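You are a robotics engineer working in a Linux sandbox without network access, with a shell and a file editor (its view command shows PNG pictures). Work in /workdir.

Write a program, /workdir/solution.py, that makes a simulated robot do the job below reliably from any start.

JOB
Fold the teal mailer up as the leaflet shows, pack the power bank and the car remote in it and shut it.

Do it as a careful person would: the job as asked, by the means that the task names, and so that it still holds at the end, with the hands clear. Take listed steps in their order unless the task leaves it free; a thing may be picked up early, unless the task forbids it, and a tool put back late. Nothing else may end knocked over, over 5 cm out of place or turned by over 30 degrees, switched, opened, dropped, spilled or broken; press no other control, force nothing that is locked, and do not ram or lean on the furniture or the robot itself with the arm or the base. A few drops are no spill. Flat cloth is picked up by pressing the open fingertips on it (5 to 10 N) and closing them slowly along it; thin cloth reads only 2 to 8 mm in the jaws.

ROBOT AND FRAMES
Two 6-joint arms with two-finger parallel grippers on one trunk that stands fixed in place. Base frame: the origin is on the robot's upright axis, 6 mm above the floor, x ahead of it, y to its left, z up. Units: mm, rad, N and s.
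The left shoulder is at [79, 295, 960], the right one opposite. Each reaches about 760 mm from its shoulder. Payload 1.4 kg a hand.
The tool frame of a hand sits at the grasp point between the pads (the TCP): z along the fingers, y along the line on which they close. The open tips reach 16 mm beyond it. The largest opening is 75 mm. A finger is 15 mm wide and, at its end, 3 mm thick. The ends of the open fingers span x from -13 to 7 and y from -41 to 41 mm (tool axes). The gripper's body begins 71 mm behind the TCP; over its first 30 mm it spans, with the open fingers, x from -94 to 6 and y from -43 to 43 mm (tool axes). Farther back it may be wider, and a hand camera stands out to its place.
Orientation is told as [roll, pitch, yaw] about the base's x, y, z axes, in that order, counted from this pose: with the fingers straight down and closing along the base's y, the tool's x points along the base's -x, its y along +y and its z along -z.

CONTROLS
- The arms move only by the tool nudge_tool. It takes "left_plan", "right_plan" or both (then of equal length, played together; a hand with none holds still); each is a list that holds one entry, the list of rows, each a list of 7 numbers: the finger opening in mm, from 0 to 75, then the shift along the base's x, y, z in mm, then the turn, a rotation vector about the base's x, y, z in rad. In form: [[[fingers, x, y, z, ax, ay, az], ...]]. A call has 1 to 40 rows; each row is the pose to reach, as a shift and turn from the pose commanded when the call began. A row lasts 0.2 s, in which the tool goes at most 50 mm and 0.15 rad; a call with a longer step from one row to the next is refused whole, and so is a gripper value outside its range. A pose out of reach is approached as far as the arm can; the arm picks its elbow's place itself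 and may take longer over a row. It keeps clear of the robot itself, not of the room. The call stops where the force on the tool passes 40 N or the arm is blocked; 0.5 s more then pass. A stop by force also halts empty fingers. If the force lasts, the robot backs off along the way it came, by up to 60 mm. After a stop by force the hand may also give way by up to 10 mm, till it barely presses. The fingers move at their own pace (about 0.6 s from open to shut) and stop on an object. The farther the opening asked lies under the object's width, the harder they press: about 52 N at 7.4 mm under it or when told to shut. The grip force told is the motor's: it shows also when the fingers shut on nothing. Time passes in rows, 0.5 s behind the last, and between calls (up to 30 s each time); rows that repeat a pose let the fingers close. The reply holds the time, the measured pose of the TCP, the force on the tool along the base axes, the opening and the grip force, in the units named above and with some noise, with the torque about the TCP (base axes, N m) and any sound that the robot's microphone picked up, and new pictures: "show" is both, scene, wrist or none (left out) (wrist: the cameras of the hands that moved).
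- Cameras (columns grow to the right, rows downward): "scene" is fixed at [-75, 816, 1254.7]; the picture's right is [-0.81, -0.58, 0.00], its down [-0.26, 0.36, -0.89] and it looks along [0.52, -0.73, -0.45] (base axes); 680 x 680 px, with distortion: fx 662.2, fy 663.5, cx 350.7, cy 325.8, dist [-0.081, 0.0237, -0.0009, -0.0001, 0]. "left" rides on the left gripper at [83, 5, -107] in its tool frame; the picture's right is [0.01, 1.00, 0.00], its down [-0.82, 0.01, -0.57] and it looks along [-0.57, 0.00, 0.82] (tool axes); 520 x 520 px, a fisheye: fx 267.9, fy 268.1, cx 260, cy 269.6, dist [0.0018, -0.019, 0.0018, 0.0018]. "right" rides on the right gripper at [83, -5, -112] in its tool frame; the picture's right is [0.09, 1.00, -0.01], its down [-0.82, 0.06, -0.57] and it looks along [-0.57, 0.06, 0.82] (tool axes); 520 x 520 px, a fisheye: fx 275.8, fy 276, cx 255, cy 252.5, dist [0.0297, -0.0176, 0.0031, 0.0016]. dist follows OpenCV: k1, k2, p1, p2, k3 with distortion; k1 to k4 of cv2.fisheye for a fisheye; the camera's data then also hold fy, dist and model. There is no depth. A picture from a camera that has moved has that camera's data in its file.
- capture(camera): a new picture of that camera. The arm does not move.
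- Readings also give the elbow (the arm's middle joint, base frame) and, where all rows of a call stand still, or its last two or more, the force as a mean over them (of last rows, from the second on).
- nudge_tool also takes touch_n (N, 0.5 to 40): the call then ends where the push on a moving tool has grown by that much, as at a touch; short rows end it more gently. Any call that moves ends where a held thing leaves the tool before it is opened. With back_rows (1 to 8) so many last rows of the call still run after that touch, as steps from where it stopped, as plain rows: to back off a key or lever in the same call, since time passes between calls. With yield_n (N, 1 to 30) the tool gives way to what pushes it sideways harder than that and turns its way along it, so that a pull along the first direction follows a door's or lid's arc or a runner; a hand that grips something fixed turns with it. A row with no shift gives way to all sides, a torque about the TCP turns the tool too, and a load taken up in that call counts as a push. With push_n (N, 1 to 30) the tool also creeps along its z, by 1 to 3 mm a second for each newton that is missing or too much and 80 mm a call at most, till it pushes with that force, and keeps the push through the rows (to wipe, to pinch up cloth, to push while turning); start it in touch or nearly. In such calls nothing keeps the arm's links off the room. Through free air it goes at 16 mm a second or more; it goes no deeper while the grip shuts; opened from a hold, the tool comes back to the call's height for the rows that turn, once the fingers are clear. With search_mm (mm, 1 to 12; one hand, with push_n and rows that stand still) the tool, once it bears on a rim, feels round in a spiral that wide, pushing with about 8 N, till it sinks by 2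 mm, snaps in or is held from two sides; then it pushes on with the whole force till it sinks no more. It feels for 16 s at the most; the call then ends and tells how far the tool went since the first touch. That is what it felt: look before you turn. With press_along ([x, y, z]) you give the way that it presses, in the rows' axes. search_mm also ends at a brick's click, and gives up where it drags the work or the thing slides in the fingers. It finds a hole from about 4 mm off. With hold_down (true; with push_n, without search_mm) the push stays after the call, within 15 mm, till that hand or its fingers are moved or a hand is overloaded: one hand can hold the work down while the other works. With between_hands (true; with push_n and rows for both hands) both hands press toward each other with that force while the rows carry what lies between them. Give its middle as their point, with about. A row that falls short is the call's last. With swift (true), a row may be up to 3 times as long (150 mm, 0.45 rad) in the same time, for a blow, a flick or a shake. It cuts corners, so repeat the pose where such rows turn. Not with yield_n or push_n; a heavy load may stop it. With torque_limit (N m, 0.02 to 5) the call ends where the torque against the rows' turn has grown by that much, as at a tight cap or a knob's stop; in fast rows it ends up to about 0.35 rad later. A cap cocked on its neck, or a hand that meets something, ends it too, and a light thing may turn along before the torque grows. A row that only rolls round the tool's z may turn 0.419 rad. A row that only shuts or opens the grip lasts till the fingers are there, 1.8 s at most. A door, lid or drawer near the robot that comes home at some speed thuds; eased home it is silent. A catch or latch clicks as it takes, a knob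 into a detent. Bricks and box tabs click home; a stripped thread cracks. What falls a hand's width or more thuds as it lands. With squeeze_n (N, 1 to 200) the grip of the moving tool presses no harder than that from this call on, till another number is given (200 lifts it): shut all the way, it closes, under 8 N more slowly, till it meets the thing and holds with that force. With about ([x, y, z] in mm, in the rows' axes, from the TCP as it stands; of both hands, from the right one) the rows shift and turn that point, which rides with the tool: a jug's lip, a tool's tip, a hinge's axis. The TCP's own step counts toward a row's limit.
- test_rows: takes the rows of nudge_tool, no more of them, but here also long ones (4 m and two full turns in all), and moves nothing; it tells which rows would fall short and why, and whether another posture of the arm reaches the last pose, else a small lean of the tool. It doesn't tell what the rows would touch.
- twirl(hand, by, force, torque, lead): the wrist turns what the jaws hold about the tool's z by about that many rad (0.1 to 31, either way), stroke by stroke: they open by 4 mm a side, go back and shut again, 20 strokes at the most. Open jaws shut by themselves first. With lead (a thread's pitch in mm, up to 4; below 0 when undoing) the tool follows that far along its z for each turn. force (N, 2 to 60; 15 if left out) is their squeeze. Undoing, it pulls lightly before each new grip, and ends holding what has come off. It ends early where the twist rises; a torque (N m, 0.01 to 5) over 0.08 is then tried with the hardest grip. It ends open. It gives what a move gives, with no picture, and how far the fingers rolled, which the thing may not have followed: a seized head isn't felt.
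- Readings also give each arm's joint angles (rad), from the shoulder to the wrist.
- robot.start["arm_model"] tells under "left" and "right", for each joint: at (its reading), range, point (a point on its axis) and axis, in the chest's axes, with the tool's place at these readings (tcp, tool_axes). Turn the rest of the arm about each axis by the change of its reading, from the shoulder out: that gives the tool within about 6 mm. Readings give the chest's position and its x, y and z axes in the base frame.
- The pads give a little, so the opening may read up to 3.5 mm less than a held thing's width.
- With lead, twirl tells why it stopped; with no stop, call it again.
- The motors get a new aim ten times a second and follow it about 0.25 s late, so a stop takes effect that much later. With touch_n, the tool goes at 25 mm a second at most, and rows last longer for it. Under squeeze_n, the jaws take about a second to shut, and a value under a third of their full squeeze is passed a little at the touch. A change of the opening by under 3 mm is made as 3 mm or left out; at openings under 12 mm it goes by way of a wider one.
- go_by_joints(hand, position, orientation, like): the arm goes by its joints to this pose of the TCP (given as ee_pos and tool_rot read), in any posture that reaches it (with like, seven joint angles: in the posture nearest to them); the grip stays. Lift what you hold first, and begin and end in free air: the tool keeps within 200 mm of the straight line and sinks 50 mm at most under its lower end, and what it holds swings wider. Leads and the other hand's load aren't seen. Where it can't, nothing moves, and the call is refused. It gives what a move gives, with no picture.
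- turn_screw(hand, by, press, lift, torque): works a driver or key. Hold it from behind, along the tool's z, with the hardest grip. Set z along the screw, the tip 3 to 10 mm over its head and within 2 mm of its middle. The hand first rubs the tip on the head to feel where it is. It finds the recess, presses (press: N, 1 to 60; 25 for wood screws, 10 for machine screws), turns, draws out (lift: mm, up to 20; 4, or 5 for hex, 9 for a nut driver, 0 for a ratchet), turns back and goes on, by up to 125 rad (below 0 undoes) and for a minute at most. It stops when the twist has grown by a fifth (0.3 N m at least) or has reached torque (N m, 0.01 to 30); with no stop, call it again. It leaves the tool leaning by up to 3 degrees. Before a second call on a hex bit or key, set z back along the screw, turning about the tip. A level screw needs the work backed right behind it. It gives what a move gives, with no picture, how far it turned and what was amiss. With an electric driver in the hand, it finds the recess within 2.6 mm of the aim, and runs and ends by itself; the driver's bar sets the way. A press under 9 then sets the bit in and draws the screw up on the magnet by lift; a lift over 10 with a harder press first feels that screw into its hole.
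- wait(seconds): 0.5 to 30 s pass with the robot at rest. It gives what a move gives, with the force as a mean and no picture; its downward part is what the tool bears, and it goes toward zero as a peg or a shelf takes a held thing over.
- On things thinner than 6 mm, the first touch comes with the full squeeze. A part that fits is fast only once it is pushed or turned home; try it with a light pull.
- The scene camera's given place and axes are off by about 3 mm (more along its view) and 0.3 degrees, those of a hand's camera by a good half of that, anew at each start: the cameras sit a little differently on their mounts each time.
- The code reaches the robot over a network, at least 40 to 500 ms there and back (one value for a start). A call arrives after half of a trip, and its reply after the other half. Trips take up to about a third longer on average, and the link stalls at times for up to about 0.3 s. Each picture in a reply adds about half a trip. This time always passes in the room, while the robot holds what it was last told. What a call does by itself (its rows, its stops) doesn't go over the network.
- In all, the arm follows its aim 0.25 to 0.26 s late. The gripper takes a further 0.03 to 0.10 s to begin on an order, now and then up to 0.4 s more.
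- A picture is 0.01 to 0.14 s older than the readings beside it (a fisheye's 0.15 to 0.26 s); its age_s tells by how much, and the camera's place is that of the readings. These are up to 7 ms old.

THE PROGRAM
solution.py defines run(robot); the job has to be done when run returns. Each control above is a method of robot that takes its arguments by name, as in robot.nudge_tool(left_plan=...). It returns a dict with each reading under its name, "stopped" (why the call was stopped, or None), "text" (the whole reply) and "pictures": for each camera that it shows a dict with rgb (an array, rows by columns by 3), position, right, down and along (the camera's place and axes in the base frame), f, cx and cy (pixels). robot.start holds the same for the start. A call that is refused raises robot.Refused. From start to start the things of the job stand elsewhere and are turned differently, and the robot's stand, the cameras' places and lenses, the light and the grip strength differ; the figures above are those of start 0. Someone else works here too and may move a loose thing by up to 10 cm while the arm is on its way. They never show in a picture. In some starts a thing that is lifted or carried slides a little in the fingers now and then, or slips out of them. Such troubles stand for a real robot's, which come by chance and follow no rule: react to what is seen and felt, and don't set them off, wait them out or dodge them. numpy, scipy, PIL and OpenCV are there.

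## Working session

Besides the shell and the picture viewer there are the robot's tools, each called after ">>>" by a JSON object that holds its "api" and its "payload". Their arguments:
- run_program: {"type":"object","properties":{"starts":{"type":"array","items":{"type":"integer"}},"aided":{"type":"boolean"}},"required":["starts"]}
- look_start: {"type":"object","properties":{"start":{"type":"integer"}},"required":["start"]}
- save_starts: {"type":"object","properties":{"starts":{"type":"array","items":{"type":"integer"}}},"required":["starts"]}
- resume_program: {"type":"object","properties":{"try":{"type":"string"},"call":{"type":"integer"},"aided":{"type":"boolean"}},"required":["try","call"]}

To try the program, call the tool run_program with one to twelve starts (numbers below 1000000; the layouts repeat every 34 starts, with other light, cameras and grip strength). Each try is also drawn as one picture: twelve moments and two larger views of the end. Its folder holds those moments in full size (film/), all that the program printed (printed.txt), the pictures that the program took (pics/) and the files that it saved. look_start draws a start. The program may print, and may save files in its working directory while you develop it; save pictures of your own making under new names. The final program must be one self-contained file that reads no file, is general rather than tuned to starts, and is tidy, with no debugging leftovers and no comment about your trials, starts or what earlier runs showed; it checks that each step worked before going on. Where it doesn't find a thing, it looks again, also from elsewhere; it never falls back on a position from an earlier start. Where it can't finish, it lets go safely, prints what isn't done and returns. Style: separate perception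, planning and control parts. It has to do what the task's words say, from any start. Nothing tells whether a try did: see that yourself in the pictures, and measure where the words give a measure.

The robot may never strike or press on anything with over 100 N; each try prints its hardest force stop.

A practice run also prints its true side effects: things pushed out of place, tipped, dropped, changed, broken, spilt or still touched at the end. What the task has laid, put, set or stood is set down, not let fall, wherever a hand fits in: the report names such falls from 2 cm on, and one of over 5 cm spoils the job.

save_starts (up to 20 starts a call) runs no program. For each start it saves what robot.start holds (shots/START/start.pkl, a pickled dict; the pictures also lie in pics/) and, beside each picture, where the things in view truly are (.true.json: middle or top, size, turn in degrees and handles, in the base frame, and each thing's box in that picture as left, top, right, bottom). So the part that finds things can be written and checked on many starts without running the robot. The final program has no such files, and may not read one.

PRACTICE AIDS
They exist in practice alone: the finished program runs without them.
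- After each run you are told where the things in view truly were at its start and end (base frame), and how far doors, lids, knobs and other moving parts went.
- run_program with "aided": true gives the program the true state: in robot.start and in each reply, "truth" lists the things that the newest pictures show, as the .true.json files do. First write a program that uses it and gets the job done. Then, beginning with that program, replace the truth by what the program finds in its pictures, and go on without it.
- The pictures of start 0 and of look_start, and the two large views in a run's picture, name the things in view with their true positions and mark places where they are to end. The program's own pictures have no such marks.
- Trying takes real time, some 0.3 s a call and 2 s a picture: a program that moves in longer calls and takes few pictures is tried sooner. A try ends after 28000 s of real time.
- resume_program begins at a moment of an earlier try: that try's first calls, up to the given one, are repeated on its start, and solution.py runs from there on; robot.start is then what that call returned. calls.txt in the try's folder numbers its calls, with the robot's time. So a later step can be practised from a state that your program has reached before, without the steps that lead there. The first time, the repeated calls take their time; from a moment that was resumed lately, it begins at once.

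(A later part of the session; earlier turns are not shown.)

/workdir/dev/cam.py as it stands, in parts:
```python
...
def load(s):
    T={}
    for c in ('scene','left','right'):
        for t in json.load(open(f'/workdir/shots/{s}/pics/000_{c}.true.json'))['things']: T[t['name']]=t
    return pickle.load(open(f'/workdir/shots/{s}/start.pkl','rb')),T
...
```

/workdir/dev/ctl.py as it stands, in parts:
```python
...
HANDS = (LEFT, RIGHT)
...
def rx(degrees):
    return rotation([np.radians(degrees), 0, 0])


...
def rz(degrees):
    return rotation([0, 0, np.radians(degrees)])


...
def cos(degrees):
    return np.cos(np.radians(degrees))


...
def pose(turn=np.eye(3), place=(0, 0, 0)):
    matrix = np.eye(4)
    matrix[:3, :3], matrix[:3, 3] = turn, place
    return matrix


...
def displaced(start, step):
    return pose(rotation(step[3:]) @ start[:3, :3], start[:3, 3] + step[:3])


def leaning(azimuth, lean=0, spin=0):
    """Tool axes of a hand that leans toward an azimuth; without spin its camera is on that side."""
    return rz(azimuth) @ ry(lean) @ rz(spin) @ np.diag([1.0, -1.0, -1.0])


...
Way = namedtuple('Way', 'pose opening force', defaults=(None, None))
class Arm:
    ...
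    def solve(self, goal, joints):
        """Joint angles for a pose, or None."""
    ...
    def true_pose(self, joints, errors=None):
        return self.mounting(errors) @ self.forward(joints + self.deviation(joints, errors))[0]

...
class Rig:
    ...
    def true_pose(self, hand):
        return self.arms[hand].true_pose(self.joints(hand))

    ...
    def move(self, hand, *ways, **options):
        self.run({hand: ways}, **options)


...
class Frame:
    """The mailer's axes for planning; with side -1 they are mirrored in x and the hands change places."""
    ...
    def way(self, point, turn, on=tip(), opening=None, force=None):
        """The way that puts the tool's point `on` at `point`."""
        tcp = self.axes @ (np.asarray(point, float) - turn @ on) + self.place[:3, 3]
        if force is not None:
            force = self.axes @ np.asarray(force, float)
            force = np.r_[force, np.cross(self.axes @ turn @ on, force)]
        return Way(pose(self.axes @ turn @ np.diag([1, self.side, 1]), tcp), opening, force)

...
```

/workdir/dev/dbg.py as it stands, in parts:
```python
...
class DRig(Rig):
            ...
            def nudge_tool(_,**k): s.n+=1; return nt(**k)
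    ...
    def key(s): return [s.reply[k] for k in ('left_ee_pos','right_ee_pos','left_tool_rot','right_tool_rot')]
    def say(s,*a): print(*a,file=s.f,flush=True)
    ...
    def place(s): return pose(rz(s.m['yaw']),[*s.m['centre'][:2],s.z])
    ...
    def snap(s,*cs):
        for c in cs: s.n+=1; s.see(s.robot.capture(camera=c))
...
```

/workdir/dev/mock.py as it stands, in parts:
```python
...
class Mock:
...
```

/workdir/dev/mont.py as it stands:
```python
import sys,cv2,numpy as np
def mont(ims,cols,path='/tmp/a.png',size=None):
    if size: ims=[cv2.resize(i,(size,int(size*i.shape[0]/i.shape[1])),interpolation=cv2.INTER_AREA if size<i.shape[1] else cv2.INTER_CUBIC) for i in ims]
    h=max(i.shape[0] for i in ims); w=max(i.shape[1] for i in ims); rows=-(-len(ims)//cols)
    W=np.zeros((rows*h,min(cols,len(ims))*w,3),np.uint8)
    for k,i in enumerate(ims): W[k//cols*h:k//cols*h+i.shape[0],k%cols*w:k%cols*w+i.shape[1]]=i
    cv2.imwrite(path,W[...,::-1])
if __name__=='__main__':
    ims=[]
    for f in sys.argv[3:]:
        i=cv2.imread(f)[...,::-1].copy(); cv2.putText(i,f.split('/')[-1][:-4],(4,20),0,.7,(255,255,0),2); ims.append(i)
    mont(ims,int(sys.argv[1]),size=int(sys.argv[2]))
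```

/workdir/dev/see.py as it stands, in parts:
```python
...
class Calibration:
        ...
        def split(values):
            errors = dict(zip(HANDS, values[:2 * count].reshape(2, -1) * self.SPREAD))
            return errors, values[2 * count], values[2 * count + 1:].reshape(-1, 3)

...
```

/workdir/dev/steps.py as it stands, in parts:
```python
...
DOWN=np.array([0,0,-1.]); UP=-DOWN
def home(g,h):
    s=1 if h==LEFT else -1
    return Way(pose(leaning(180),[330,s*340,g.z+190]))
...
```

```bash
cd /workdir; cat dev/see.py
```

```text
from ctl import *
from scipy.ndimage import map_coordinates
from scipy.optimize import least_squares

# ---------------------------------------------------------------- the mailer's shape
# Mailer frame: origin in the middle of the floor's thickness, x to the box's right, y toward the lid.

CARD = 3.0
WALL = 58.0
FRONT, BACK, SIDE = -52.5, 52.5, 88.3
LID, TUCK, TUCK_END, SIDE_END = 110.5, 212.3, 263.5, 210.3

Panel = namedtuple('Panel', 'parent point axis outline')


def panels():
    """Each panel's parent, crease and outline in the flat blank."""
    def whole(half):
        return half + [(-x, y) for x, y in half[::-1]]

    found = {
        'floor': (None, (0, 0), (1, 0), whole([(SIDE, FRONT), (SIDE, BACK)])),
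        'front': ('floor', (0, FRONT), (-1, 0), whole([(3, -101), (7, -103.5), (9.2, -106.6), (10, -110.5), (85, -110.5), (85, FRONT)])),
        'back': ('floor', (0, BACK), (1, 0), whole([(85, BACK), (85, LID)])),
        'lid': ('back', (0, LID), (1, 0), whole([(77.5, LID), (77.5, TUCK)])),
        'tuck': ('lid', (0, TUCK), (1, 0), whole([(72.8, TUCK), (72.8, 243), (71, 251), (67, 257.5), (61, 262), (53, 264)])),
    }
    for name, s in ((LEFT, -1), (RIGHT, 1)):
        for part, parent, crease, outline in (
                ('front ear', 'front', 85, [(85, -108.5), (109, -106.8), (133.5, -92.2), (133.5, -58), (131, -55.5), (85, -55.5)]),
                ('back ear', 'back', 85, [(85, 55.5), (131, 55.5), (133.5, 58), (133.5, 92.2), (109, 106.8), (85, 108.5)]),
                ('outer', 'floor', SIDE, [(SIDE, -54), (146.3, -54), (146.3, 54), (SIDE, 54)]),
                ('top', name + ' outer', 146.3, [(146.3, -50), (153.2, -50), (153.2, 50), (146.3, 50)]),
                ('inner', name + ' top', 153.2, [(153.2, -49.7), (209.2, -46.7), (209.2, 46.7), (153.2, 49.7)]),
                ('wing', 'lid', 77.5, [(77.5, 112.5), (92, 117.2), (106, 127.6), (117.3, 141.6), (126.2, 156.3), (126.2, 188.6), (77.5, 205.9)])):
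            found[name + ' ' + part] = (parent, (s * crease, 0), (0, -s), [(s * x, y) for x, y in outline][::s])
    return {name: Panel(parent, np.r_[point, 0.0], np.r_[axis, 0.0], np.c_[outline, np.zeros(len(outline))])
            for name, (parent, point, axis, outline) in found.items()}


def rim(outline, step, inset=0.0):
    """Points along an outline, with their outward normals."""
    points, normals = [], []
    for a, b in zip(outline, np.roll(outline, -1, axis=0)):
        length = np.linalg.norm(b - a)
        along = (b - a) / length
        if length > 3 * inset:
            for distance in np.linspace(inset, length - inset, int(length / step) + 2):
                points.append(a + along * distance)
                normals.append([along[1], -along[0], 0])
    return np.array(points), np.array(normals)


PANELS = panels()
CONTOURS = {name: rim(panel.outline, 15)[0] for name, panel in PANELS.items()}
EDGES = {name: rim(panel.outline, 5, 2.5) for name, panel in PANELS.items()}


def unfold(angles):
    """Where each panel lies in the mailer frame, for crease angles in degrees."""
    placed = {None: np.eye(4)}
    for name, panel in PANELS.items():
        turn = rotation(panel.axis * np.radians(angles.get(name, 0)))
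        placed[name] = placed[panel.parent] @ pose(turn, panel.point - turn @ panel.point)
    return placed


# ---------------------------------------------------------------- perception

class NotSeen(Exception):
    """The pictures do not show what was looked for."""


def gripper_parts(opening):
    """Corner points of the convex parts of a hand, in its tool frame."""
    finger = np.array([(7, 0, 16), (-4, 0, 16), (7, 3, 16), (-4, 3, 16), (7, 0, -53), (7, 21, -53), (7, 20, -41),
                       (-55, 0, -31), (-55, 14, -31), (-55, 21, -53)], float) + [0, opening / 2, 0]
    body = np.array([(x, y, z) for x in (-98, 8) for y in (-62, 62) for z in (-42, -100)], float)
    return [finger, finger * [1, -1, 1], body]


class View:
    """A hand camera's picture, with what is known about the hand when it was taken."""

    def __init__(self, picture, hand, read, joints, opening):
        self.hand, self.joints, self.lens = hand, joints, picture
        u, _, v = np.linalg.svd(np.array([picture['right'], picture['down'], picture['along']]).T)
        self.mount = inverse(read) @ pose(u @ v, picture['position'])
        self.rgb = cv2.GaussianBlur(picture['rgb'].astype(np.float32), (0, 0), 0.7)
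        red, green, blue = np.moveaxis(self.rgb, 2, 0)
        self.strength = np.clip(green - red, -8, None)
        self.teal = ((green - red) / (green + red + 10) > 0.15) & (blue < 1.25 * green + 3) & (blue > 0.7 * green)
        self.clear = self.unhidden(opening)

    def project(self, points):
        """Pixels of points given in the camera's axes."""
        radius = np.maximum(np.hypot(points[..., 0], points[..., 1]), 1e-9)
        angle = np.arctan2(radius, points[..., 2])
        scale = angle * np.polyval([*self.lens['dist'][::-1], 1], np.minimum(angle, 1.3) ** 2) / radius
        return points[..., :2] * scale[..., None] * [self.lens['f'], self.lens['fy']] + [self.lens['cx'], self.lens['cy']] + 0.7

    def unhidden(self, opening):
        """Mask of the pixels that show neither the hand itself nor the lens's rim."""
        mask = np.zeros(self.teal.shape, np.uint8)
        cv2.circle(mask, (int(self.lens['cx']), int(self.lens['cy'])), int(1.03 * self.lens['f']), 1, -1)
        for part in gripper_parts(opening):
            blend = np.linspace(0, 1, 6)[:, None, None, None]
            filled = (part[:, None] * blend + part[None] * (1 - blend)).reshape(-1, 3)
            pixels = self.project(apply(inverse(self.mount), filled))
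            cv2.fillConvexPoly(mask, cv2.convexHull(pixels.astype(np.int32)), 0)
        return cv2.erode(mask, np.ones((13, 13), np.uint8), borderValue=0) > 0

    @staticmethod
    def sample(image, pixels, order=0):
        return map_coordinates(image, [pixels[..., 1], pixels[..., 0]], order=order)

    def silhouette(self, camera, placed, names=PANELS):
        """Mask of the panels, seen by a camera whose pose is given in the mailer frame."""
        mask = np.zeros(self.teal.shape, np.uint8)
        for name in names:
            pixels = self.project(apply(inverse(camera) @ placed[name], CONTOURS[name]))
            cv2.fillPoly(mask, [np.round(pixels * 8).astype(np.int32)], 1, shift=3)
        return mask > 0

    def match_edges(self, camera, angles, reach, names=PANELS):
        """For each panel: its points on the silhouette, the pixels where the teal ends near them, and the normals there."""
        placed, matches = unfold(angles), {}
        covered = self.silhouette(camera, placed)
        steps = np.arange(-reach - 2.5, reach + 2.51, 0.25)
        for name in names:
            seen = inverse(camera) @ placed[name]
            points, outward = EDGES[name]
            points = points + [0, 0, np.sign(inverse(seen)[2, 3]) * CARD / 2]
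            pixels = self.project(apply(seen, points))
            along = self.project(apply(seen, points + np.cross([0, 0, 1], outward))) - pixels
            normals = along[:, ::-1] * [1, -1] / (np.linalg.norm(along, axis=1, keepdims=True) + 1e-9)
            normals *= np.sign(((self.project(apply(seen, points + outward)) - pixels) * normals).sum(1))[:, None]
            line = pixels[:, None] + normals[:, None] * steps[:, None]
            strength, teal, clear = self.sample(self.strength, line, 1), self.sample(self.teal, line), self.sample(self.clear, line)
            drop = (strength[:, 8:-12] - strength[:, 12:-8]) * (teal & clear)[:, :-20] * (~teal & clear)[:, 20:]
            best = (drop * np.exp(-0.5 * (steps[10:-10] / reach) ** 2)).argmax(1)
            window = np.take_along_axis(strength, best[:, None] + np.arange(21), 1)
            share = (window.mean(1) - window[:, -1]) / np.maximum(window[:, 0] - window[:, -1], 1)
            offset = steps[10:-10][best] + 5.25 * (np.clip(share, 0.2, 0.8) - 0.425)
            beyond = pixels[:, None] + normals[:, None] * np.array([3, 6, 9, 12])[:, None]
            good = (drop[np.arange(len(best)), best] > 3) & ~self.sample(covered, beyond).any(1) & self.sample(self.clear, pixels)
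            matches[name] = points[good], (pixels + normals * offset[:, None])[good], normals[good]
        return matches

    def edge_errors(self, camera, angles, matches):
        placed, seen = unfold(angles), inverse(camera)
        return np.concatenate([((self.project(apply(seen @ placed[name], points)) - pixels) * normals).sum(1)
                               for name, (points, pixels, normals) in matches.items()])

    def ground(self, camera, grid):
        """Pixels of a grid of points, for a camera posed in the same frame."""
        return self.project(apply(inverse(camera), grid))


def robust_step(errors, size, prior, scale):
    """One Gauss-Newton step from zero under a Cauchy loss; gives the step, its information matrix and the residuals."""
    base = errors(np.zeros(size))
    if len(base) < 25:
        raise NotSeen('the outline of the mailer is not in view')
    deviation, pull = prior
    jacobian = np.array([(errors(np.eye(size)[k] * deviation * 1e-3) - base) * 1e3 for k in range(size)]).T
    step = np.zeros(size)
    for _ in range(8):
        weighted = jacobian.T / (1 + ((base + jacobian @ step) / scale) ** 2) / (2 * scale) ** 2
        information = weighted @ jacobian + np.eye(size)
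        step = np.linalg.solve(information, pull / deviation - weighted @ base)
    return step * deviation, information / np.outer(deviation, deviation), base + jacobian @ step


def locate_camera(view, camera, angles, reaches, spread=(30, 30, 30, 0.1, 0.1, 0.1)):
    """The camera's pose in the mailer frame, fitted to the outline, and its covariance."""
    expected = camera
    for reach in reaches:
        prior = np.array(spread), difference(expected, camera)
        matches = view.match_edges(camera, angles, reach)
        step, information, residuals = robust_step(
            lambda change: view.edge_errors(displaced(camera, change), angles, matches), 6, prior, 0.2 * reach)
        camera = displaced(camera, step)
    view.stat = len(residuals), np.median(np.abs(residuals))
    if len(residuals) < 80 or np.median(np.abs(residuals)) > 0.7:
        raise NotSeen('the outline of the mailer does not fit')
    return camera, np.linalg.inv(information)


def find_blank(view, camera, height):
    """Rough place of the flat blank, by matching its shape to the teal seen on the table's plane."""
    cell, half = 5, 60
    xs, ys = np.arange(-150, 1000, cell), np.arange(-700, 700, cell)
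    pixels = view.ground(camera, np.stack(np.meshgrid(xs, ys, [height]), -1)[:, :, 0])
    evidence = (view.sample(view.clear, pixels) * (2.0 * view.sample(view.teal, pixels) - 1)).astype(np.float32)
    best = (0, None)
    for yaw in range(0, 360, 4):
        shape = np.zeros((2 * half + 1,) * 2, np.float32)
        for panel in PANELS.values():
            cv2.fillPoly(shape, [np.round((panel.outline @ rz(yaw).T)[:, :2] / cell + half).astype(np.int32)], 1)
        _, score, _, (column, row) = cv2.minMaxLoc(cv2.matchTemplate(evidence, shape / shape.sum(), cv2.TM_CCORR))
        if score > best[0]:
            best = score, pose(rz(yaw), [xs[column + half], ys[row + half], height])
    if best[0] < 0.35:
        raise NotSeen('no flat teal mailer is in view')
    return best[1]


class Calibration:
    """Joint offsets, camera mounts, the table's height and the blank's places, adjusted to all sightings so far."""

    SPREAD = np.array([0.015] * 3 + [0.05, 0.015, 0.06] + [0.015] * 3 + [6, 4, 3, 0.008, 0.015, 0.01] + [2, 2, 3] + [0.005] * 3)
    SLACK = np.diag([0.4] * 3 + [0.002] * 3) ** 2

    def __init__(self, arms, height):
        self.arms, self.height = arms, height
        self.errors = {hand: np.zeros(len(self.SPREAD)) for hand in HANDS}
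        self.places, self.sightings = [], []

    def camera(self, view, errors=None):
        errors = self.errors[view.hand] if errors is None else errors
        return self.arms[view.hand].true_pose(view.joints, errors) @ view.mount @ pose(rotation(errors[18:]), errors[15:18])

    def place(self, planar, height=None):
        return pose(rz(planar[2]), [planar[0], planar[1], self.height if height is None else height])

    def add(self, view, camera, covariance):
        """Take in a camera pose measured against the blank at its latest place."""
        weight = np.linalg.cholesky(np.linalg.inv(covariance + self.SLACK)).T
        self.sightings.append((view, camera, weight, len(self.places) - 1))
        count = len(self.SPREAD)

        def split(values):
            errors = dict(zip(HANDS, values[:2 * count].reshape(2, -1) * self.SPREAD))
            return errors, values[2 * count], values[2 * count + 1:].reshape(-1, 3)

        def misfit(values):
            errors, height, places = split(values)
            return np.concatenate([values[:2 * count]] + [
                weight @ difference(inverse(self.place(places[index], height)) @ self.camera(view, errors[view.hand]), camera)
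                for view, camera, weight, index in self.sightings])

        start = np.concatenate([self.errors[hand] / self.SPREAD for hand in HANDS] + [[self.height], *self.places])
        solved = least_squares(misfit, start, loss='soft_l1', f_scale=2, x_scale='jac', max_nfev=12)
        self.errors, self.height, places = split(solved.x)
        self.places = list(places)
        for hand in HANDS:
            self.arms[hand].errors = self.errors[hand][:15]
```

```bash
cd /workdir; cat dev/dbg.py dev/steps.py solution.py show.sh dev/mock.py
```

```text
from see import *
import pickle, glob, os, cam
np.set_printoptions(suppress=True,linewidth=200)
def readlog(d):
    o=[]
    with open(d+'/log.pkl','rb') as f:
        while 1:
            try:o.append(pickle.load(f))
            except EOFError: return o
def short(k): return ''.join(w[0] for w in k.split())
class DRig(Rig):
    def __init__(s,robot):
        start=int(os.getcwd().split('start')[-1]); d,Tt=cam.load(start)
        super().__init__(robot,d['arm_model']); s.f=open('log.txt','w'); s.n=0; s.ang={'fw':20,'tf':20} if 'mock' in os.getcwd() else {}; s.quiet=False
        s.z=np.mean(Tt['teal mailer']['foot_top_z']); s.m=Tt['teal mailer']; s.start=start
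        s.cal=pickle.load(open('/workdir/dev/cal.pkl','rb')).get(start)
        for h in HANDS if s.cal else (): s.arms[h].errors=s.cal[h][:15]
        if robot.start['time']>0:
            for f in sorted(glob.glob('/workdir/runs/*/state.pkl'))[::-1]:
                m=[e for e in pickle.load(open(f,'rb')) if np.abs((np.array(e[0])-s.key())*[[1],[1],[100],[100]]).max()<1]
                if m: _,s.ordered,s.jaws,s.n=min(m,key=lambda e:np.abs(np.array(e[0])-s.key()).sum()); break
            else: s.say('NO STATE')
        s.states=[]; nt=robot.nudge_tool
        class R:
            def nudge_tool(_,**k): s.n+=1; return nt(**k)
            def __getattr__(_,k): return getattr(robot,k)
        s.robot=R(); s.see(s.reply)
    def key(s): return [s.reply[k] for k in ('left_ee_pos','right_ee_pos','left_tool_rot','right_tool_rot')]
    def say(s,*a): print(*a,file=s.f,flush=True)
    def see(s,r):
        for t in r.get('truth',[]):
            if t['name']=='teal mailer': s.m=t
            if 'now' in t: s.ang[short(t['name'][12:])]=t['now']
    def place(s): return pose(rz(s.m['yaw']),[*s.m['centre'][:2],s.z])
    def view(s,h):
        s.n+=1; r=s.robot.capture(camera=h); s.see(r)
        return View(r['pictures'][h],h,s.read_pose(h),s.joints(h),s.opening(h))
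    def sight(s,h,angles={},side=1):
        if 'mock' in os.getcwd(): return Frame(s.place(),side)
        v=s.view(h); e=s.cal[h]; c=s.true_pose(h)@v.mount@pose(rotation(e[18:]),e[15:18])
        try: m=locate_camera(v,inverse(s.place())@c,angles,(12,8,5,3,3,2),(4,4,1.5,.005,.005,.02))[0]
        except NotSeen as e: s.say('not seen',e); return Frame(s.place(),side)
        P=c@inverse(m); t=s.true_pose(h); s.say('  sight',h,(Frame(P).locate(t)-Frame(s.place()).locate(t)).round(1),np.degrees(difference(inverse(s.place())@P,np.eye(4))[3:]).round(1))
        return Frame(P,side)
    def snap(s,*cs):
        for c in cs: s.n+=1; s.see(s.robot.capture(camera=c))
    def run(s,plans,tag=None,**k):
        try: super().run(plans,**k)
        finally:
            s.see(s.reply); s.states.append((s.key(),dict(s.ordered),dict(s.jaws),s.n)); pickle.dump(s.states,open('state.pkl','wb'))
            if tag:
                A=s.place()[:3,:3].T; r=s.reply; old=getattr(s,'old',{}); ch={k:v for k,v in s.ang.items() if abs(v-old.get(k,0))>1.5}; s.old={**old,**ch}
                s.say(s.n,tag,*['%s e%s F%s o%.0f/%.0f'%(h[0],(A@(apply(s.true_pose(h),tip())-apply(w[-1].pose,tip()))).round().astype(int),(A@r[h+'_force']).round().astype(int),r[h+'_opening'],r[h+'_grip_force']) for h,w in plans.items()],'|%d %d %d y%d t%d|'%(*s.m['centre'],s.m['yaw'],s.m['tilt']),*['%s=%.0f'%kv for kv in ch.items()],*[f'{k}:{v}' for k,v in r.items() if k!='text' and ('sound' in k or 'heard' in k or 'click' in str(v)[:200])])
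from ctl import *
DOWN=np.array([0,0,-1.]); UP=-DOWN
def home(g,h):
    s=1 if h==LEFT else -1
    return Way(pose(leaning(180),[330,s*340,g.z+190]))
def drag(g,goal,yaw):
    hub=np.array([0,15,0.]); B=Frame(pose(place=[0,0,g.z]))
    for k in range(8):
        M=g.place(); now=np.degrees(np.arctan2(M[1,0],M[0,0]))
        a=apply(M,hub)*[1,1,0]; d=(np.r_[goal,0]+rz(yaw)@hub)-a; t=wrap(yaw-now)
        if abs(t)<5 and np.linalg.norm(d)<15: return
        t=np.clip(t/.8,-60,60); d=d/.8; d*=min(1,80/np.linalg.norm(d))
        P={}
        for h,s in zip(HANDS,(1,-1)):
            R=leaning(s*135,25); on=tip(0,7)
            ps=[a+d*u+rz(t*(u-.5))@[0,s*88,0] for u in np.linspace(0,1,7)]
            vs=np.gradient(ps,axis=0); vs/=np.linalg.norm(vs,axis=1,keepdims=True)+1
            P[h]=[B.way(ps[0]+UP*40,R,on,0),B.way(ps[0]+UP*8,R,on)],[B.way(ps[0],R,on,force=DOWN*11)]+[B.way(p,R,on,force=DOWN*11+v*7) for p,v in zip(ps,vs)],[B.way(ps[-1],R,on,force=DOWN*5),B.way(ps[-1]+UP*10,R,on),B.way(ps[-1]+UP*40,R,on)]
        for i,v in enumerate((30,8)): g.run({h:P[h][i] for h in HANDS},speed=v,tag='drag' if i==1 else None)
        up={}
        for h in HANDS:
            T=g.true_pose(h); up[h]=[Way(displaced(T,np.r_[UP*z,0,0,0])) for z in (1,12,45)]
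        g.run(up,speed=15,tag=' up')
def scoop(g,h,edge,out,side,width=58,roll=35,lean=8,press=25,sq=10,r0=-2.8,turn=.13,gap=4,behind=13,angles={}):
    """edge: point on the free edge; out: azimuth away from the blank; side: azimuth of the camera"""
    o=rz(out)@[1,0,0]; ax=np.cross(o,UP); V=lambda a:rotation(ax*np.radians(a))@leaning(side,lean)
    sa=-np.sign(V(0)[:,1]@o); op=width+behind+gap; p=np.array(edge,float)-o*(width+behind+1.5)+UP*1.5
    A=lambda op:tip(sa*(op/2+1.5),7); F=Frame(g.place()); f=DOWN*press-o*3
    g.move(h,F.way(p+UP*60,V(r0),A(op),op),F.way(p+UP*25,V(r0),A(op)),dwell=1,squeeze_n=200); F=g.sight(h,angles)
    g.move(h,F.way(p+UP*4,V(r0),A(op)),F.way(p,V(r0),A(op)),F.way(p,V(r0),A(op),force=f),speed=5,tag='press')
    g.move(h,F.way(p,V(r0),A(op-gap-2),op-9,force=f),dwell=3,tag='close')
    p=p+o*3
    g.move(h,F.way(p,V(r0),A(op-11),40,force=f),squeeze_n=sq,dwell=2,tag='squeeze')
    op=g.opening(h)
    g.move(h,*[F.way(p,V(a),A(op),force=f) for a in np.linspace(r0,roll,6)[1:]],turn=turn,tag='  roll')
    T=g.true_pose(h); g.move(h,Way(displaced(T,np.r_[UP*5,0,0,0]),75),squeeze_n=200,dwell=2)
    g.move(h,F.way(p+UP*50,V(roll),A(op)),F.way(p+UP*60,V(0),A(op)),tag='  up')
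    return F
def flatten(g,F,h,p):
    R=leaning(180,5); p=np.array(p,float)
    g.move(h,F.way(p+UP*60,R,opening=0),F.way(p+UP*30,R),F.way(p,R),F.way(p,R),F.way(p,R),F.way(p+UP*40,R),speed=15)
import sys; sys.path.insert(0,'/workdir/dev')
from dbg import *
from steps import *
def run(robot):
  g=DRig(robot); L,R=HANDS
  try:
    F=Frame(g.place()); RP=lambda b:rx(-b)@leaning(180,5)
    arc=lambda a,b,r=46,n=0:F.way([20,BACK+r*cos(a),r*sin(a)],RP(b),tip(-3),force=n*np.array([0,-sin(a),cos(a)]))
    for w in (0,10,30,60):
      g.move(L,arc(120,45),arc(140,40,48,2),speed=15,tag='on')
      for k in range(w//10): robot.wait(seconds=10); g.n+=1
      g.move(L,arc(140,40,48,2),tag='held')
      g.move(L,arc(120,45),arc(100,48),arc(80,48),arc(60,48),speed=15,tag='off',dwell=3)
      g.move(L,arc(80,48),arc(100,48),speed=15)
  except Halted as e: g.say('HALT',e)
#!/usr/bin/env bash
# show.sh [cols size glob]
d=$(ls -d /workdir/runs/* | tail -1); cut -c1-260 $d/log.txt | sed 's/  */ /g; s/\[ /[/g; s/ \]/]/g'
f=$(ls $d/pics/*${3}*.png 2>/dev/null| grep -v /000_); [ -n "$f" ] && python3 /workdir/dev/mont.py ${1:-3} ${2:-450} $f; true
"""python dev/mock.py START [x y yaw]: kinematic dry run of solution.py"""
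import sys,os,runpy; sys.path.insert(0,'/workdir/dev')
from ctl import *
import cam
from scipy.spatial.transform import Rotation as Rot
class Mock:
    class Refused(Exception): pass
    def __init__(s,n,at=None):
        d,T=cam.load(n); s.start=dict(d); 
        if at: T['teal mailer']['centre'][:2]=at[:2]; T['teal mailer']['yaw']=at[2]
        s.start['truth']=list(T.values()); s.r=dict(s.start); s.g=Rig(s); s.q={h:s.g.joints(h) for h in HANDS}; s.P=dict(s.g.ordered); s.trace=[]
    def nudge_tool(s,**k):
        s.r=r=dict(s.r); r['stopped']=None; A=dict(s.P); hs=[h for h in HANDS if h+'_plan' in k]
        for i in range(len(k[hs[0]+'_plan'][0])):
            for h in hs:
                row=k[h+'_plan'][0][i]; G=displaced(A[h],np.array(row[1:])); d=difference(G,s.P[h])
                assert np.linalg.norm(d[:3])<=50 and np.linalg.norm(d[3:])<=.15 and 0<=row[0]<=75
                q=s.g.arms[h].solve(G,s.q[h]); L=s.g.arms[h].limits
                if q is None or (q<L[:,0]).any() or (q>L[:,1]).any(): print('MOCK: row out of reach',h,G[:3,3].round(),q if q is None else q.round(2))
                if q is not None: s.q[h]=q
                s.P[h]=G; r[h+'_ee_pos']=G[:3,3].tolist(); r[h+'_tool_rot']=Rot.from_matrix(G[:3,:3]@leaning(180).T).as_euler('xyz').tolist()
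                r[h+'_joint angles']=np.insert(s.q[h],2,0).tolist(); r[h+'_opening']=max(row[0],62) if k.get('squeeze_n',200)<15 and row[0]>20 else row[0]
            r['time']+=.2; s.trace.append((dict(s.P),{h:r[h+'_opening'] for h in HANDS},dict(s.q)))
        r['time']+=.7; return r
    def capture(s,camera): return dict(s.r)
    def wait(s,seconds): return dict(s.r)
    def test_rows(s,**k): return dict(text='')
if __name__=='__main__':
    n=int(sys.argv[1]); os.makedirs('/tmp/mock_start%d'%n,exist_ok=True); os.chdir('/tmp/mock_start%d'%n)
    m=Mock(n,list(map(float,sys.argv[2:]))); runpy.run_path('/workdir/solution.py')['run'](m)
    print('mock ok, %.0f s'%m.r['time'],[l.strip() for l in open('log.txt') if 'HALT' in l])
```

View /workdir/start0/pics/000_scene.png

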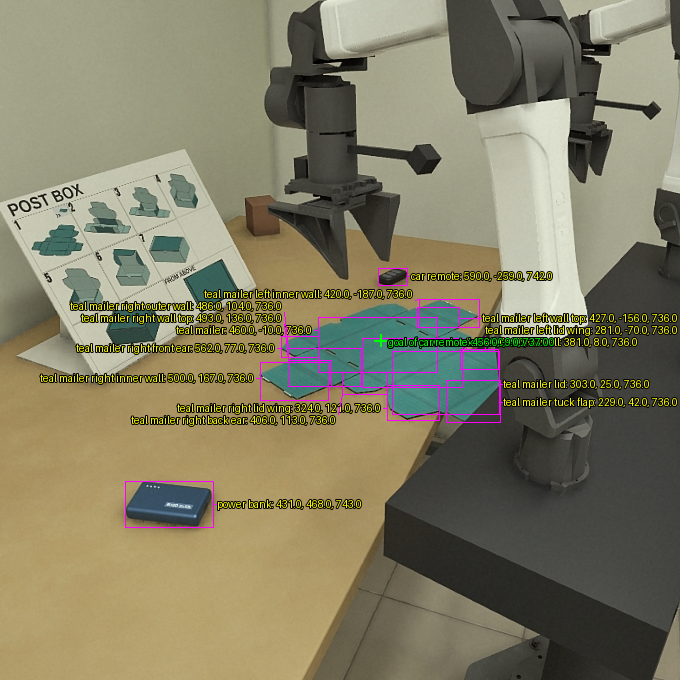

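```bash
cd /workdir; ls runs | tail -12; ls runs/036_start27; cat runs/036_start27/log.txt | cut -c1-200; tail -3 runs/036_start27/calls.txt | cut -c1-200; cat dev/cam.py; python3 -c "
import json;d=json.load(open('shots/27/pics/000_scene.true.json'));
for t in (d if isinstance(d,list) else d.get('things',d)): print(str(t)[:330])"
```

```text
027_start0
027_start27
028_start27
029_start27
030_start27
031_start27
032_start27
033_start27
034_start27
035_start27
036_start27
037_start27
calls.txt
film
film.png
log.txt
pics
printed.txt
solution.py
state.pkl
60 hold r e[-4 -3 -4] F[ 1  1 12] o0/40 |404 -55 734 y-10 t0| fw=84 tf=16 lfe=-33 rfe=-33
61 under l e[-1  0 -2] F[ 4  2 -1] o0/42 |404 -55 734 y-10 t0|
62 long l e[-1 -1  2] F[-4  4  2] o0/41 |402 -65 734 y-7 t0| tf=18 l=8 bw=128
63 arc138 l e[ 0 -3  3] F[-3  0  2] o0/42 |402 -65 734 y-7 t0| l=4 bw=133
64 arc140 l e[ 1 -5  4] F[1 0 2] o0/42 |402 -65 734 y-7 t0| l=1
65 arc150 l e[ 0 -2  6] F[-2  4  7] o0/42 |402 -65 734 y-7 t0| bw=138 rbe=-3 lbe=-3
66 arc160 l e[-1 -1  8] F[-1  7 16] o0/42 |402 -65 734 y-7 t0| bw=143 rbe=-11 lbe=-11
67 arc165 l e[-1 -1  9] F[ 1  6 20] o0/41 |402 -65 734 y-7 t0| bw=146 rbe=-20 lbe=-20
68 off l e[-1  0 -1] F[0 0 0] o0/42 |402 -65 734 y-7 t0| bw=82 rbe=-7 lbe=-7
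66 151.6 s nudge_tool
67 152.8 s nudge_tool
68 156.8 s nudge_tool
import numpy as np, cv2, json, pickle
def project(pic,P):
    P=np.asarray(P,float); d=P-np.asarray(pic['position'])
    x=d@np.asarray(pic['right']); y=d@np.asarray(pic['down']); z=d@np.asarray(pic['along'])
    k=pic['dist']
    if pic['model']=='fisheye':
        r=np.hypot(x,y); t=np.arctan2(r,z); t2=t*t
        s=t*(1+t2*(k[0]+t2*(k[1]+t2*(k[2]+t2*k[3]))))/np.maximum(r,1e-9)
        u=x*s; v=y*s
    else:
        z=np.maximum(z,1e-6);a=x/z;b=y/z;r2=a*a+b*b
        g=1+r2*(k[0]+r2*(k[1]+r2*k[4]))
        u=a*g+2*k[2]*a*b+k[3]*(r2+2*a*a); v=b*g+k[2]*(r2+2*b*b)+2*k[3]*a*b
    return np.stack([u*pic['f']+pic['cx'],v*pic['fy']+pic['cy']],-1)
def load(s):
    T={}
    for c in ('scene','left','right'):
        for t in json.load(open(f'/workdir/shots/{s}/pics/000_{c}.true.json'))['things']: T[t['name']]=t
    return pickle.load(open(f'/workdir/shots/{s}/start.pkl','rb')),T
def rect(pic,c,yaw,z,xr=(-240,240),yr=(-140,290),res=0.4):
    X,Y=np.meshgrid(np.arange(xr[0],xr[1],res),np.arange(yr[1],yr[0],-res))
    ca,sa=np.cos(yaw),np.sin(yaw)
    P=np.stack([c[0]+ca*X-sa*Y,c[1]+sa*X+ca*Y,np.full_like(X,z)],-1)
    uv=project(pic,P).astype(np.float32)
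    return cv2.remap(pic['rgb'],uv[...,0],uv[...,1],cv2.INTER_CUBIC)
def ray(pic,uv):
    K=np.array([[pic['f'],0,pic['cx']],[0,pic['fy'],pic['cy']],[0,0,1.]]); uv=np.array(uv,float).reshape(-1,1,2)
    n=(cv2.fisheye.undistortPoints if pic['model']=='fisheye' else cv2.undistortPoints)(uv,K,np.array(pic['dist'],float))[:,0]
    return np.c_[n,np.ones(len(n))]@np.array([pic['right'],pic['down'],pic['along']])
def atz(pic,uv,z):
    d=ray(pic,uv); return pic['position']+d*((z-pic['position'][2])/d[:,2:])
{'name': 'teal mailer', 'centre': [452.0, -17.0, 734.0], 'size': [176.0, 105.0, 3.0], 'yaw': -91.0, 'tilt': 0, 'foot_top_z': [732.0, 735.0], 'box': [347, 359, 440, 419]}
{'name': 'power bank', 'centre': [521.0, 287.0, 740.0], 'size': [90.0, 53.0, 16.0], 'yaw': -98.0, 'tilt': 0, 'foot_top_z': [732.0, 748.0], 'box': [237, 455, 313, 515]}
{'name': 'teal mailer inside', 'top': [456.0, -17.0, 735.0], 'size': [132.0, 78.0], 'yaw': -91.0}
{'name': 'car remote', 'centre': [495.0, -349.0, 741.0], 'size': [70.0, 35.0, 17.0], 'yaw': -1.0, 'tilt': 0, 'foot_top_z': [732.0, 750.0], 'box': [399, 304, 433, 319]}
{'name': 'teal mailer left front ear', 'centre': [373.0, 91.0, 734.0], 'handles': [[377.0, 109.0, 734.0]], 'moves': 'turns', 'axis': [1.0, -0.01, 0.0], 'pivot': [371.0, 68.0, 734.0], 'now': -0.0, 'shut_open': [90.0, 0.0], 'box': [411, 417, 454, 440]}
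{'name': 'teal mailer front wall', 'centre': [371.0, -17.0, 734.0], 'moves': 'turns', 'axis': [0.01, 1.0, 0.0], 'pivot': [400.0, -17.0, 734.0], 'now': 0.0, 'shut_open': [90.0, 0.0], 'box': [416, 368, 472, 425]}
{'name': 'teal mailer left outer wall', 'centre': [453.0, 100.0, 734.0], 'moves': 'turns', 'axis': [1.0, -0.01, 0.0], 'pivot': [453.0, 71.0, 734.0], 'now': -0.0, 'shut_open': [90.0, 0.0], 'box': [333, 405, 415, 440]}
{'name': 'teal mailer left wall top', 'centre': [454.0, 132.0, 734.0], 'moves': 'turns', 'axis': [1.0, -0.01, 0.0], 'pivot': [454.0, 129.0, 734.0], 'now': 0.0, 'shut_open': [90.0, 0.0], 'box': [335, 425, 404, 442]}
{'name': 'teal mailer right front ear', 'centre': [371.0, -124.0, 734.0], 'handles': [[375.0, -142.0, 734.0]], 'moves': 'turns', 'axis': [-1.0, 0.01, 0.0], 'pivot': [369.0, -101.0, 734.0], 'now': -0.0, 'shut_open': [90.0, 0.0], 'box': [441, 358, 472, 374]}
{'name': 'teal mailer left inner wall', 'centre': [454.0, 164.0, 734.0], 'handles': [[454.0, 185.0, 734.0]], 'moves': 'turns', 'axis': [1.0, -0.01, 0.0], 'pivot': [454.0, 136.0, 734.0], 'now': 0.0, 'shut_open': [90.0, 0.0], 'box': [321, 427, 403, 464]}
{'name': 'teal mailer right outer wall', 'centre': [451.0, -135.0, 734.0], 'moves': 'turns', 'axis': [-1.0, 0.01, 0.0], 'pivot': [451.0, -106.0, 734.0], 'now': -0.0, 'shut_open': [90.0, 0.0], 'box': [381, 346, 446, 367]}
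{'name': 'teal mailer right wall top', 'centre': [451.0, -167.0, 734.0], 'moves': 'turns', 'axis': [-1.0, 0.01, 0.0], 'pivot': [451.0, -164.0, 734.0], 'now': 0.0, 'shut_open': [90.0, 0.0], 'box': [391, 345, 444, 354]}
{'name': 'teal mailer right inner wall', 'centre': [450.0, -199.0, 734.0], 'handles': [[450.0, -220.0, 734.0]], 'moves': 'turns', 'axis': [-1.0, 0.01, 0.0], 'pivot': [451.0, -170.0, 734.0], 'now': 0.0, 'shut_open': [90.0, 0.0], 'box': [392, 335, 449, 353]}
{'name': 'teal mailer left back ear', 'centre': [533.0, 90.0, 734.0], 'handles': [[530.0, 107.0, 734.0]], 'moves': 'turns', 'axis': [1.0, -0.01, 0.0], 'pivot': [535.0, 67.0, 734.0], 'now': 0.0, 'shut_open': [90.0, 0.0], 'box': [309, 398, 346, 421]}
{'name': 'teal mailer back wall', 'centre': [534.0, -18.0, 734.0], 'moves': 'turns', 'axis': [-0.01, -1.0, 0.0], 'pivot': [505.0, -18.0, 734.0], 'now': -0.0, 'shut_open': [90.0, 0.0], 'box': [312, 355, 380, 406]}
{'name': 'teal mailer right back ear', 'centre': [531.0, -126.0, 734.0], 'handles': [[527.0, -144.0, 734.0]], 'moves': 'turns', 'axis': [-1.0, 0.01, 0.0], 'pivot': [534.0, -103.0, 734.0], 'now': 0.0, 'shut_open': [90.0, 0.0], 'box': [351, 346, 385, 359]}
```

View /workdir/runs/036_start27/film.png

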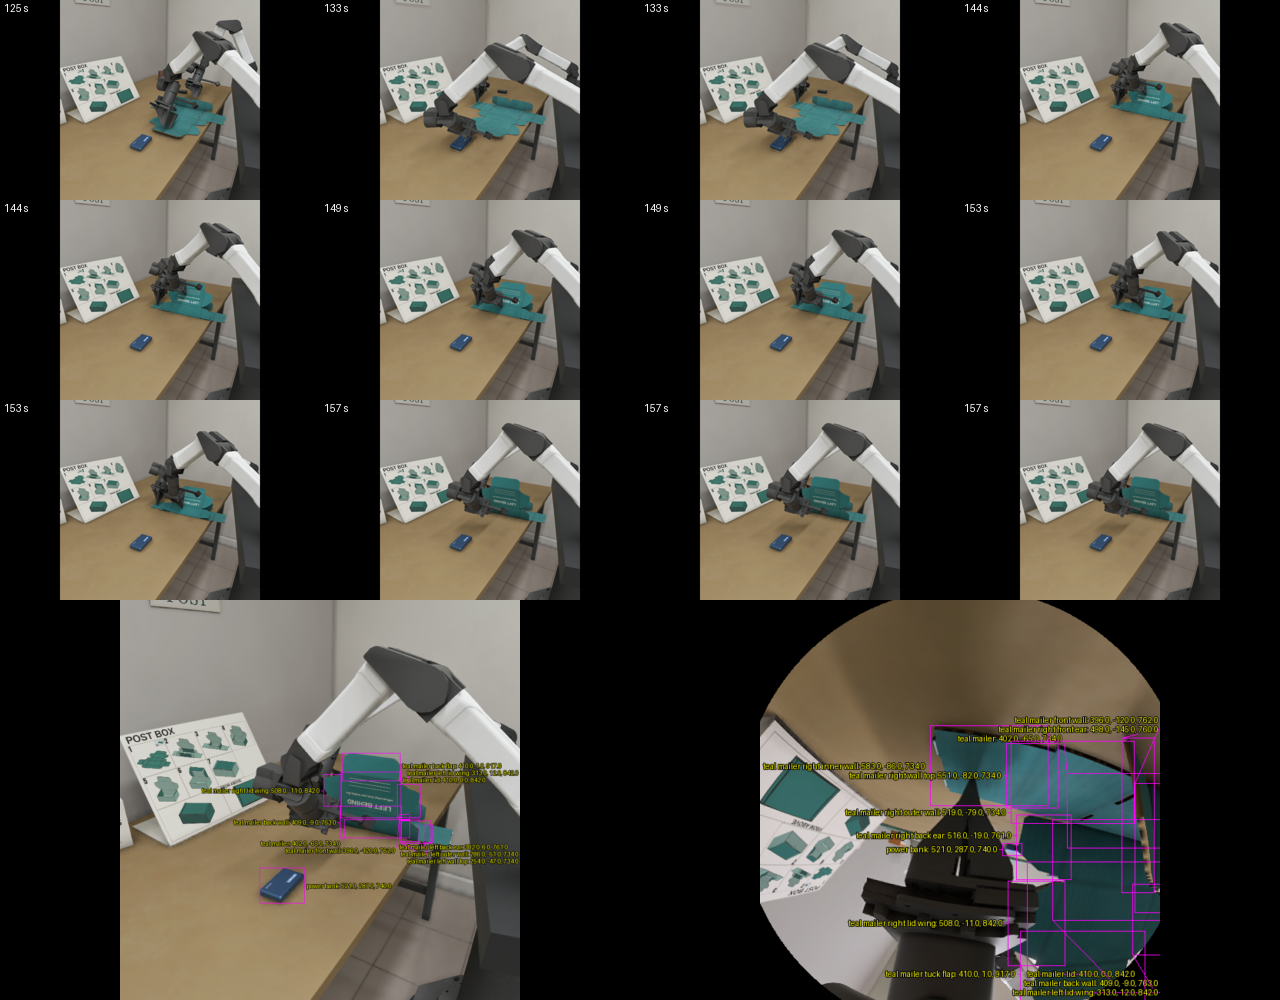

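```bash
cd /workdir; cat >> dev/steps.py <<'EOF'
def rise(g,h,z=45,opening=None,**k):
    T=g.true_pose(h); g.move(h,*[Way(displaced(T,np.r_[UP*q,0,0,0]),opening) for q in (1,12,z)],speed=20,**k)
def hold_way(F,lean=45,out=0,op=None,force=None,wall=84,x=-40,z=32):
    R=rx(90-wall)@leaning(180,lean)
    return F.way(np.array([x,-52.5-z*cos(wall),z])+rx(90-wall)@[-.3*out,0,out],R,opening=op,force=force)
def grip_front(g,F,lean=45,wall=84):
    h=F.left
    g.move(h,hold_way(F,lean,100,40,wall=wall),hold_way(F,lean,45,wall=wall),squeeze_n=200)
    g.move(h,hold_way(F,lean,0,wall=wall),speed=15,dwell=1)
    g.move(h,hold_way(F,lean,0,0,wall=wall),dwell=2,tag='grip')
def ears(g,F,z=25):
    h=F.right; W=lambda x,y,psi,z=z:F.way([x,y,z],leaning(psi,55,-90),opening=0)
    g.move(h,W(190,85,-10,110),W(160,85,-10,55),W(115,82,-10),tag='behind')
    g.move(h,W(113,50,-20),W(103,30,-30),W(88,24,-40),speed=12,tag='b90')
    g.move(h,W(70,30,-45),W(55,38,-45),speed=12,tag='b160')
    g.move(h,W(70,30,-45),W(100,22,-45),W(150,10,-45,60),W(160,-100,-45,70),W(110,-95,-45),tag='before')
    g.move(h,W(113,-50,-35),W(103,-30,-25),W(88,-24,-15),speed=12,tag='f90')
    g.move(h,W(70,-30,-5),W(55,-38,0),speed=12,tag='f160')
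    g.move(h,W(70,-30,0),W(100,-22,0),W(170,-20,0,70),tag='out')
EOF
cat > solution.py <<'EOF'
import sys; sys.path.insert(0,'/workdir/dev')
from dbg import *
from steps import *
def run(robot):
  g=DRig(robot); L,R=HANDS
  try:
    F=Frame(g.place())
    rise(g,R); g.move(R,F.way([170,-130,130],leaning(240,30)),home(g,R))
    g.move(L,F.way([-60,170,200],leaning(170,15)),F.way([-80,100,245],leaning(170,25)),F.way([-90,-30,245],leaning(170,30)))
    grip_front(g,F,25)
    y0=g.m['yaw']; c0=np.array(g.m['centre'][:2])
    Fs=[Frame(pose(rz(y0+(-90-y0)*u),[*(c0+(np.array([420,0])-c0)*u),g.z])) for u in np.linspace(0,1,8)]
    g.move(L,*[hold_way(f,25,3) for f in Fs],hold_way(Fs[-1],25,0,force=DOWN*6),turn=.08,tag='turn'); g.snap('scene')
    F=Frame(g.place()); ears(g,F); g.snap('scene','right')
  except Halted as e: g.say('HALT',e)
EOF
python dev/mock.py 27 402 -65 -7
```

```text
mock ok, 0 s ['HALT out of reach: [ 299. -140. 1049.] [0.5  0.25 1.26 1.63 1.57 0.5 ]']
```

```bash
cd /workdir; python - <<'EOF'
import re
s=open('dev/dbg.py').read()
s=s.replace("if m: _,s.ordered,s.jaws,s.n=min(m,key=lambda e:np.abs(np.array(e[0])-s.key()).sum()); break",
"""if m:
                    e=min(m,key=lambda e:np.abs(np.array(e[0])-s.key()).sum()+(abs(e[6]-robot.start['time']) if len(e)>6 else 0)); s.ordered,s.jaws,s.n=e[1:4]
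                    if len(e)>4: s.m,s.ang=e[4:6]
                    break""")
s=s.replace("dict(s.jaws),s.n))","dict(s.jaws),s.n,s.m,dict(s.ang),s.reply['time']))")
open('dev/dbg.py','w').write(s)
s=open('dev/mock.py').read()
s=s[:s.index("if __name__")]+'''if __name__=='__main__':
    import glob,pickle
    e=None; a=sys.argv[1]
    if ':' in a:
        d=glob.glob('/workdir/runs/%03d_*'%int(a.split(':')[0]))[0]; n=int(d.split('start')[-1]); e=[e for e in pickle.load(open(d+'/state.pkl','rb')) if e[3]==int(a.split(':')[1])][0]
    else: n=int(a)
    os.makedirs('/tmp/mock_start%d'%n,exist_ok=True); os.chdir('/tmp/mock_start%d'%n)
    at=list(map(float,sys.argv[2:]))
    if e and len(e)>4 and not at: at=[*e[4]['centre'][:2],e[4]['yaw']]
    m=Mock(n,at)
    if e:
        m.P=dict(e[1])
        for h in HANDS: m.q[h]=m.g.arms[h].solve(m.P[h],m.q[h])
        m.start=m.nudge_tool(**{h+'_plan':[[[e[2][h],0,0,0,0,0,0]]] for h in HANDS}); m.start['time']=0
    runpy.run_path('/workdir/solution.py')['run'](m)
    print('mock ok, %.0f s'%m.r['time'],[l.strip() for l in open('log.txt') if 'HALT' in l],[l[:20] for l in open('log.txt')][-2:])
'''
open('dev/mock.py','w').write(s)
EOF
sed -i 's/F=Frame(g.place()); ears(g,F)/F=Fs[-1] if "mock" in os.getcwd() else Frame(g.place()); ears(g,F)/' solution.py
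python dev/mock.py 36:68 402 -65 -7
```

```text
mock ok, 36 s [] ['14 f160 r e[0 0 0] F', '15 out r e[0 0 0] F[']
```

>>> {"api": "resume_program", "payload": {"try": "036_start27", "call": 68, "aided": true}}

```text
start 27: the program ran to its end; ended at 193 s after 17 calls; force stops 0; side effects: post box front is still touched; picture: runs/038_start27/film.png
truly, at the start (base frame, mm): teal mailer middle [452.0, -17.0, 734.0], turned -91.0 degrees; power bank middle [521.0, 287.0, 740.0], turned -98.0 degrees; teal mailer inside top [456.0, -17.0, 735.0], turned -91.0 degrees; car remote middle [495.0, -349.0, 741.0], turned -1.0 degrees; teal mailer left front ear middle [373.0, 91.0, 734.0], turned to -0.0 degrees (shut 90.0, open 0.0); teal mailer front wall middle [371.0, -17.0, 734.0], turned to 0.0 degrees (shut 90.0, open 0.0); teal mailer left outer wall middle [453.0, 100.0, 734.0], turned to -0.0 degrees (shut 90.0, open 0.0); teal mailer left wall top middle [454.0, 132.0, 734.0], turned to 0.0 degrees (shut 90.0, open 0.0); teal mailer right front ear middle [371.0, -124.0, 734.0], turned to -0.0 degrees (shut 90.0, open 0.0); teal mailer left inner wall middle [454.0, 164.0, 734.0], turned to 0.0 degrees (shut 90.0, open 0.0); teal mailer right outer wall middle [451.0, -135.0, 734.0], turned to -0.0 degrees (shut 90.0, open 0.0); teal mailer right wall top middle [451.0, -167.0, 734.0], turned to 0.0 degrees (shut 90.0, open 0.0); teal mailer right inner wall middle [450.0, -199.0, 734.0], turned to 0.0 degrees (shut 90.0, open 0.0); teal mailer left back ear middle [533.0, 90.0, 734.0], turned to 0.0 degrees (shut 90.0, open 0.0); teal mailer back wall middle [534.0, -18.0, 734.0], turned to -0.0 degrees (shut 90.0, open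 0.0); teal mailer right back ear middle [531.0, -126.0, 734.0], turned to 0.0 degrees (shut 90.0, open 0.0)
truly, at the end (base frame, mm): teal mailer middle [418.0, 12.0, 734.0], turned -87.0 degrees; power bank middle [521.0, 287.0, 740.0], turned -98.0 degrees; teal mailer inside top [422.0, 13.0, 735.0], turned -87.0 degrees; car remote middle [495.0, -349.0, 741.0], turned -1.0 degrees; teal mailer front wall middle [363.0, 9.0, 762.0], turned to 84.9 degrees (shut 90.0, open 0.0); teal mailer left front ear middle [345.0, 113.0, 760.0], turned to -32.9 degrees (shut 90.0, open 0.0); teal mailer right inner wall middle [428.0, -169.0, 734.0], turned to 0.1 degrees (shut 90.0, open 0.0); teal mailer right wall top middle [426.0, -137.0, 734.0], turned to -0.1 degrees (shut 90.0, open 0.0); teal mailer left outer wall middle [412.0, 130.0, 734.0], turned to 0.8 degrees (shut 90.0, open 0.0); teal mailer right outer wall middle [424.0, -105.0, 734.0], turned to 0.1 degrees (shut 90.0, open 0.0); teal mailer right front ear middle [390.0, -82.0, 763.0], turned to 70.1 degrees (shut 90.0, open 0.0); teal mailer right back ear middle [470.0, -91.0, 763.0], turned to 26.6 degrees (shut 90.0, open 0.0); teal mailer back wall middle [474.0, 15.0, 763.0], turned to 82.4 degrees (shut 90.0, open 0.0); teal mailer right lid wing middle [489.0, -82.0, 842.0], turned to 0.1 degrees (shut 90.0, open 0.0); teal mailer left wall top middle [410.0, 162.0, 735.0], turned to 0.0 degrees (shut 90.0, open 0.0); teal mailer left back ear middle [471.0, 123.0, 761.0], turned to -7.1 degrees (shut 90.0, open 0.0)
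truly, parts that move: teal mailer left front ear turns from 90 (shut) to 0 (open) degrees: -0 at the start, -33 to -0 on the way, -32.9 at the end; teal mailer front wall turns from 90 (shut) to 0 (open) degrees: 0 at the start, 0 to 86.7 on the way, 84.9 at the end; teal mailer left outer wall turns from 90 (shut) to 0 (open) degrees: -0 at the start, -0 to 0.8 on the way, 0.8 at the end; teal mailer left wall top turns from 90 (shut) to 0 (open) degrees: 0 at the start, 0 to 0 on the way, 0 at the end; teal mailer right front ear turns from 90 (shut) to 0 (open) degrees: -0 at the start, -33 to 139.4 on the way, 70.1 at the end; teal mailer left inner wall turns from 90 (shut) to 0 (open) degrees: 0 at the start, 0 to 0 on the way, 0 at the end; teal mailer right outer wall turns from 90 (shut) to 0 (open) degrees: -0 at the start, -0 to 0.4 on the way, 0.1 at the end; teal mailer right wall top turns from 90 (shut) to 0 (open) degrees: 0 at the start, -0.1 to 0 on the way, -0.1 at the end
```

```bash
cd /workdir; bash show.sh 3 450
```

```text
74 grip l e[0 -1 0] F[1 0 1] o2/55 |402 -66 734 y-6 t0| rbe=-7 rfe=-33 bw=82 tf=18 lbe=-7 fw=84 lfe=-33
75 turn l e[-1 -1 0] F[2 1 8] o2/54 |423 4 734 y-89 t0|
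77 behind r e[0 -1 4] F[1 1 1] o0/40 |423 4 734 y-89 t0|
78 b90 r e[11 16 2] F[5 5 -2] o0/40 |422 4 737 y-89 t3| rbe=43 bw=94 fw=87
79 b160 r e[19 15 -3] F[10 -1 3] o0/40 |420 15 734 y-85 t0| rbe=57 fw=85
80 before r e[-2 -1 -1] F[1 1 2] o0/39 |418 12 734 y-87 t0| bw=82
81 f90 r e[1 1 -1] F[2 -1 1] o0/39 |418 12 734 y-87 t0| rbe=27 rfe=73
82 f160 r e[2 5 0] F[0 -1 1] o0/40 |418 12 734 y-87 t0| rfe=139
83 out r e[-1 0 -1] F[0 0 -1] o0/40 |418 12 734 y-87 t0| rfe=70
```

```bash
cd /workdir; ls runs/038_start27/film runs/038_start27/pics; python3 dev/mont.py 3 450 $(ls runs/038_start27/film/* | sed -n '7,10p') runs/038_start27/pics/*right*.png
```

```text
runs/038_start27/film:
00_146s.png
01_157s.png
02_157s.png
03_166s.png
04_176s.png
05_176s.png
06_176s.png
07_176s.png
08_187s.png
09_193s.png
10_193s.png
11_193s.png

runs/038_start27/pics:
094_scene.json
094_scene.png
104_scene.json
104_scene.png
113_scene.json
113_scene.png
114_right.json
114_right.png
```

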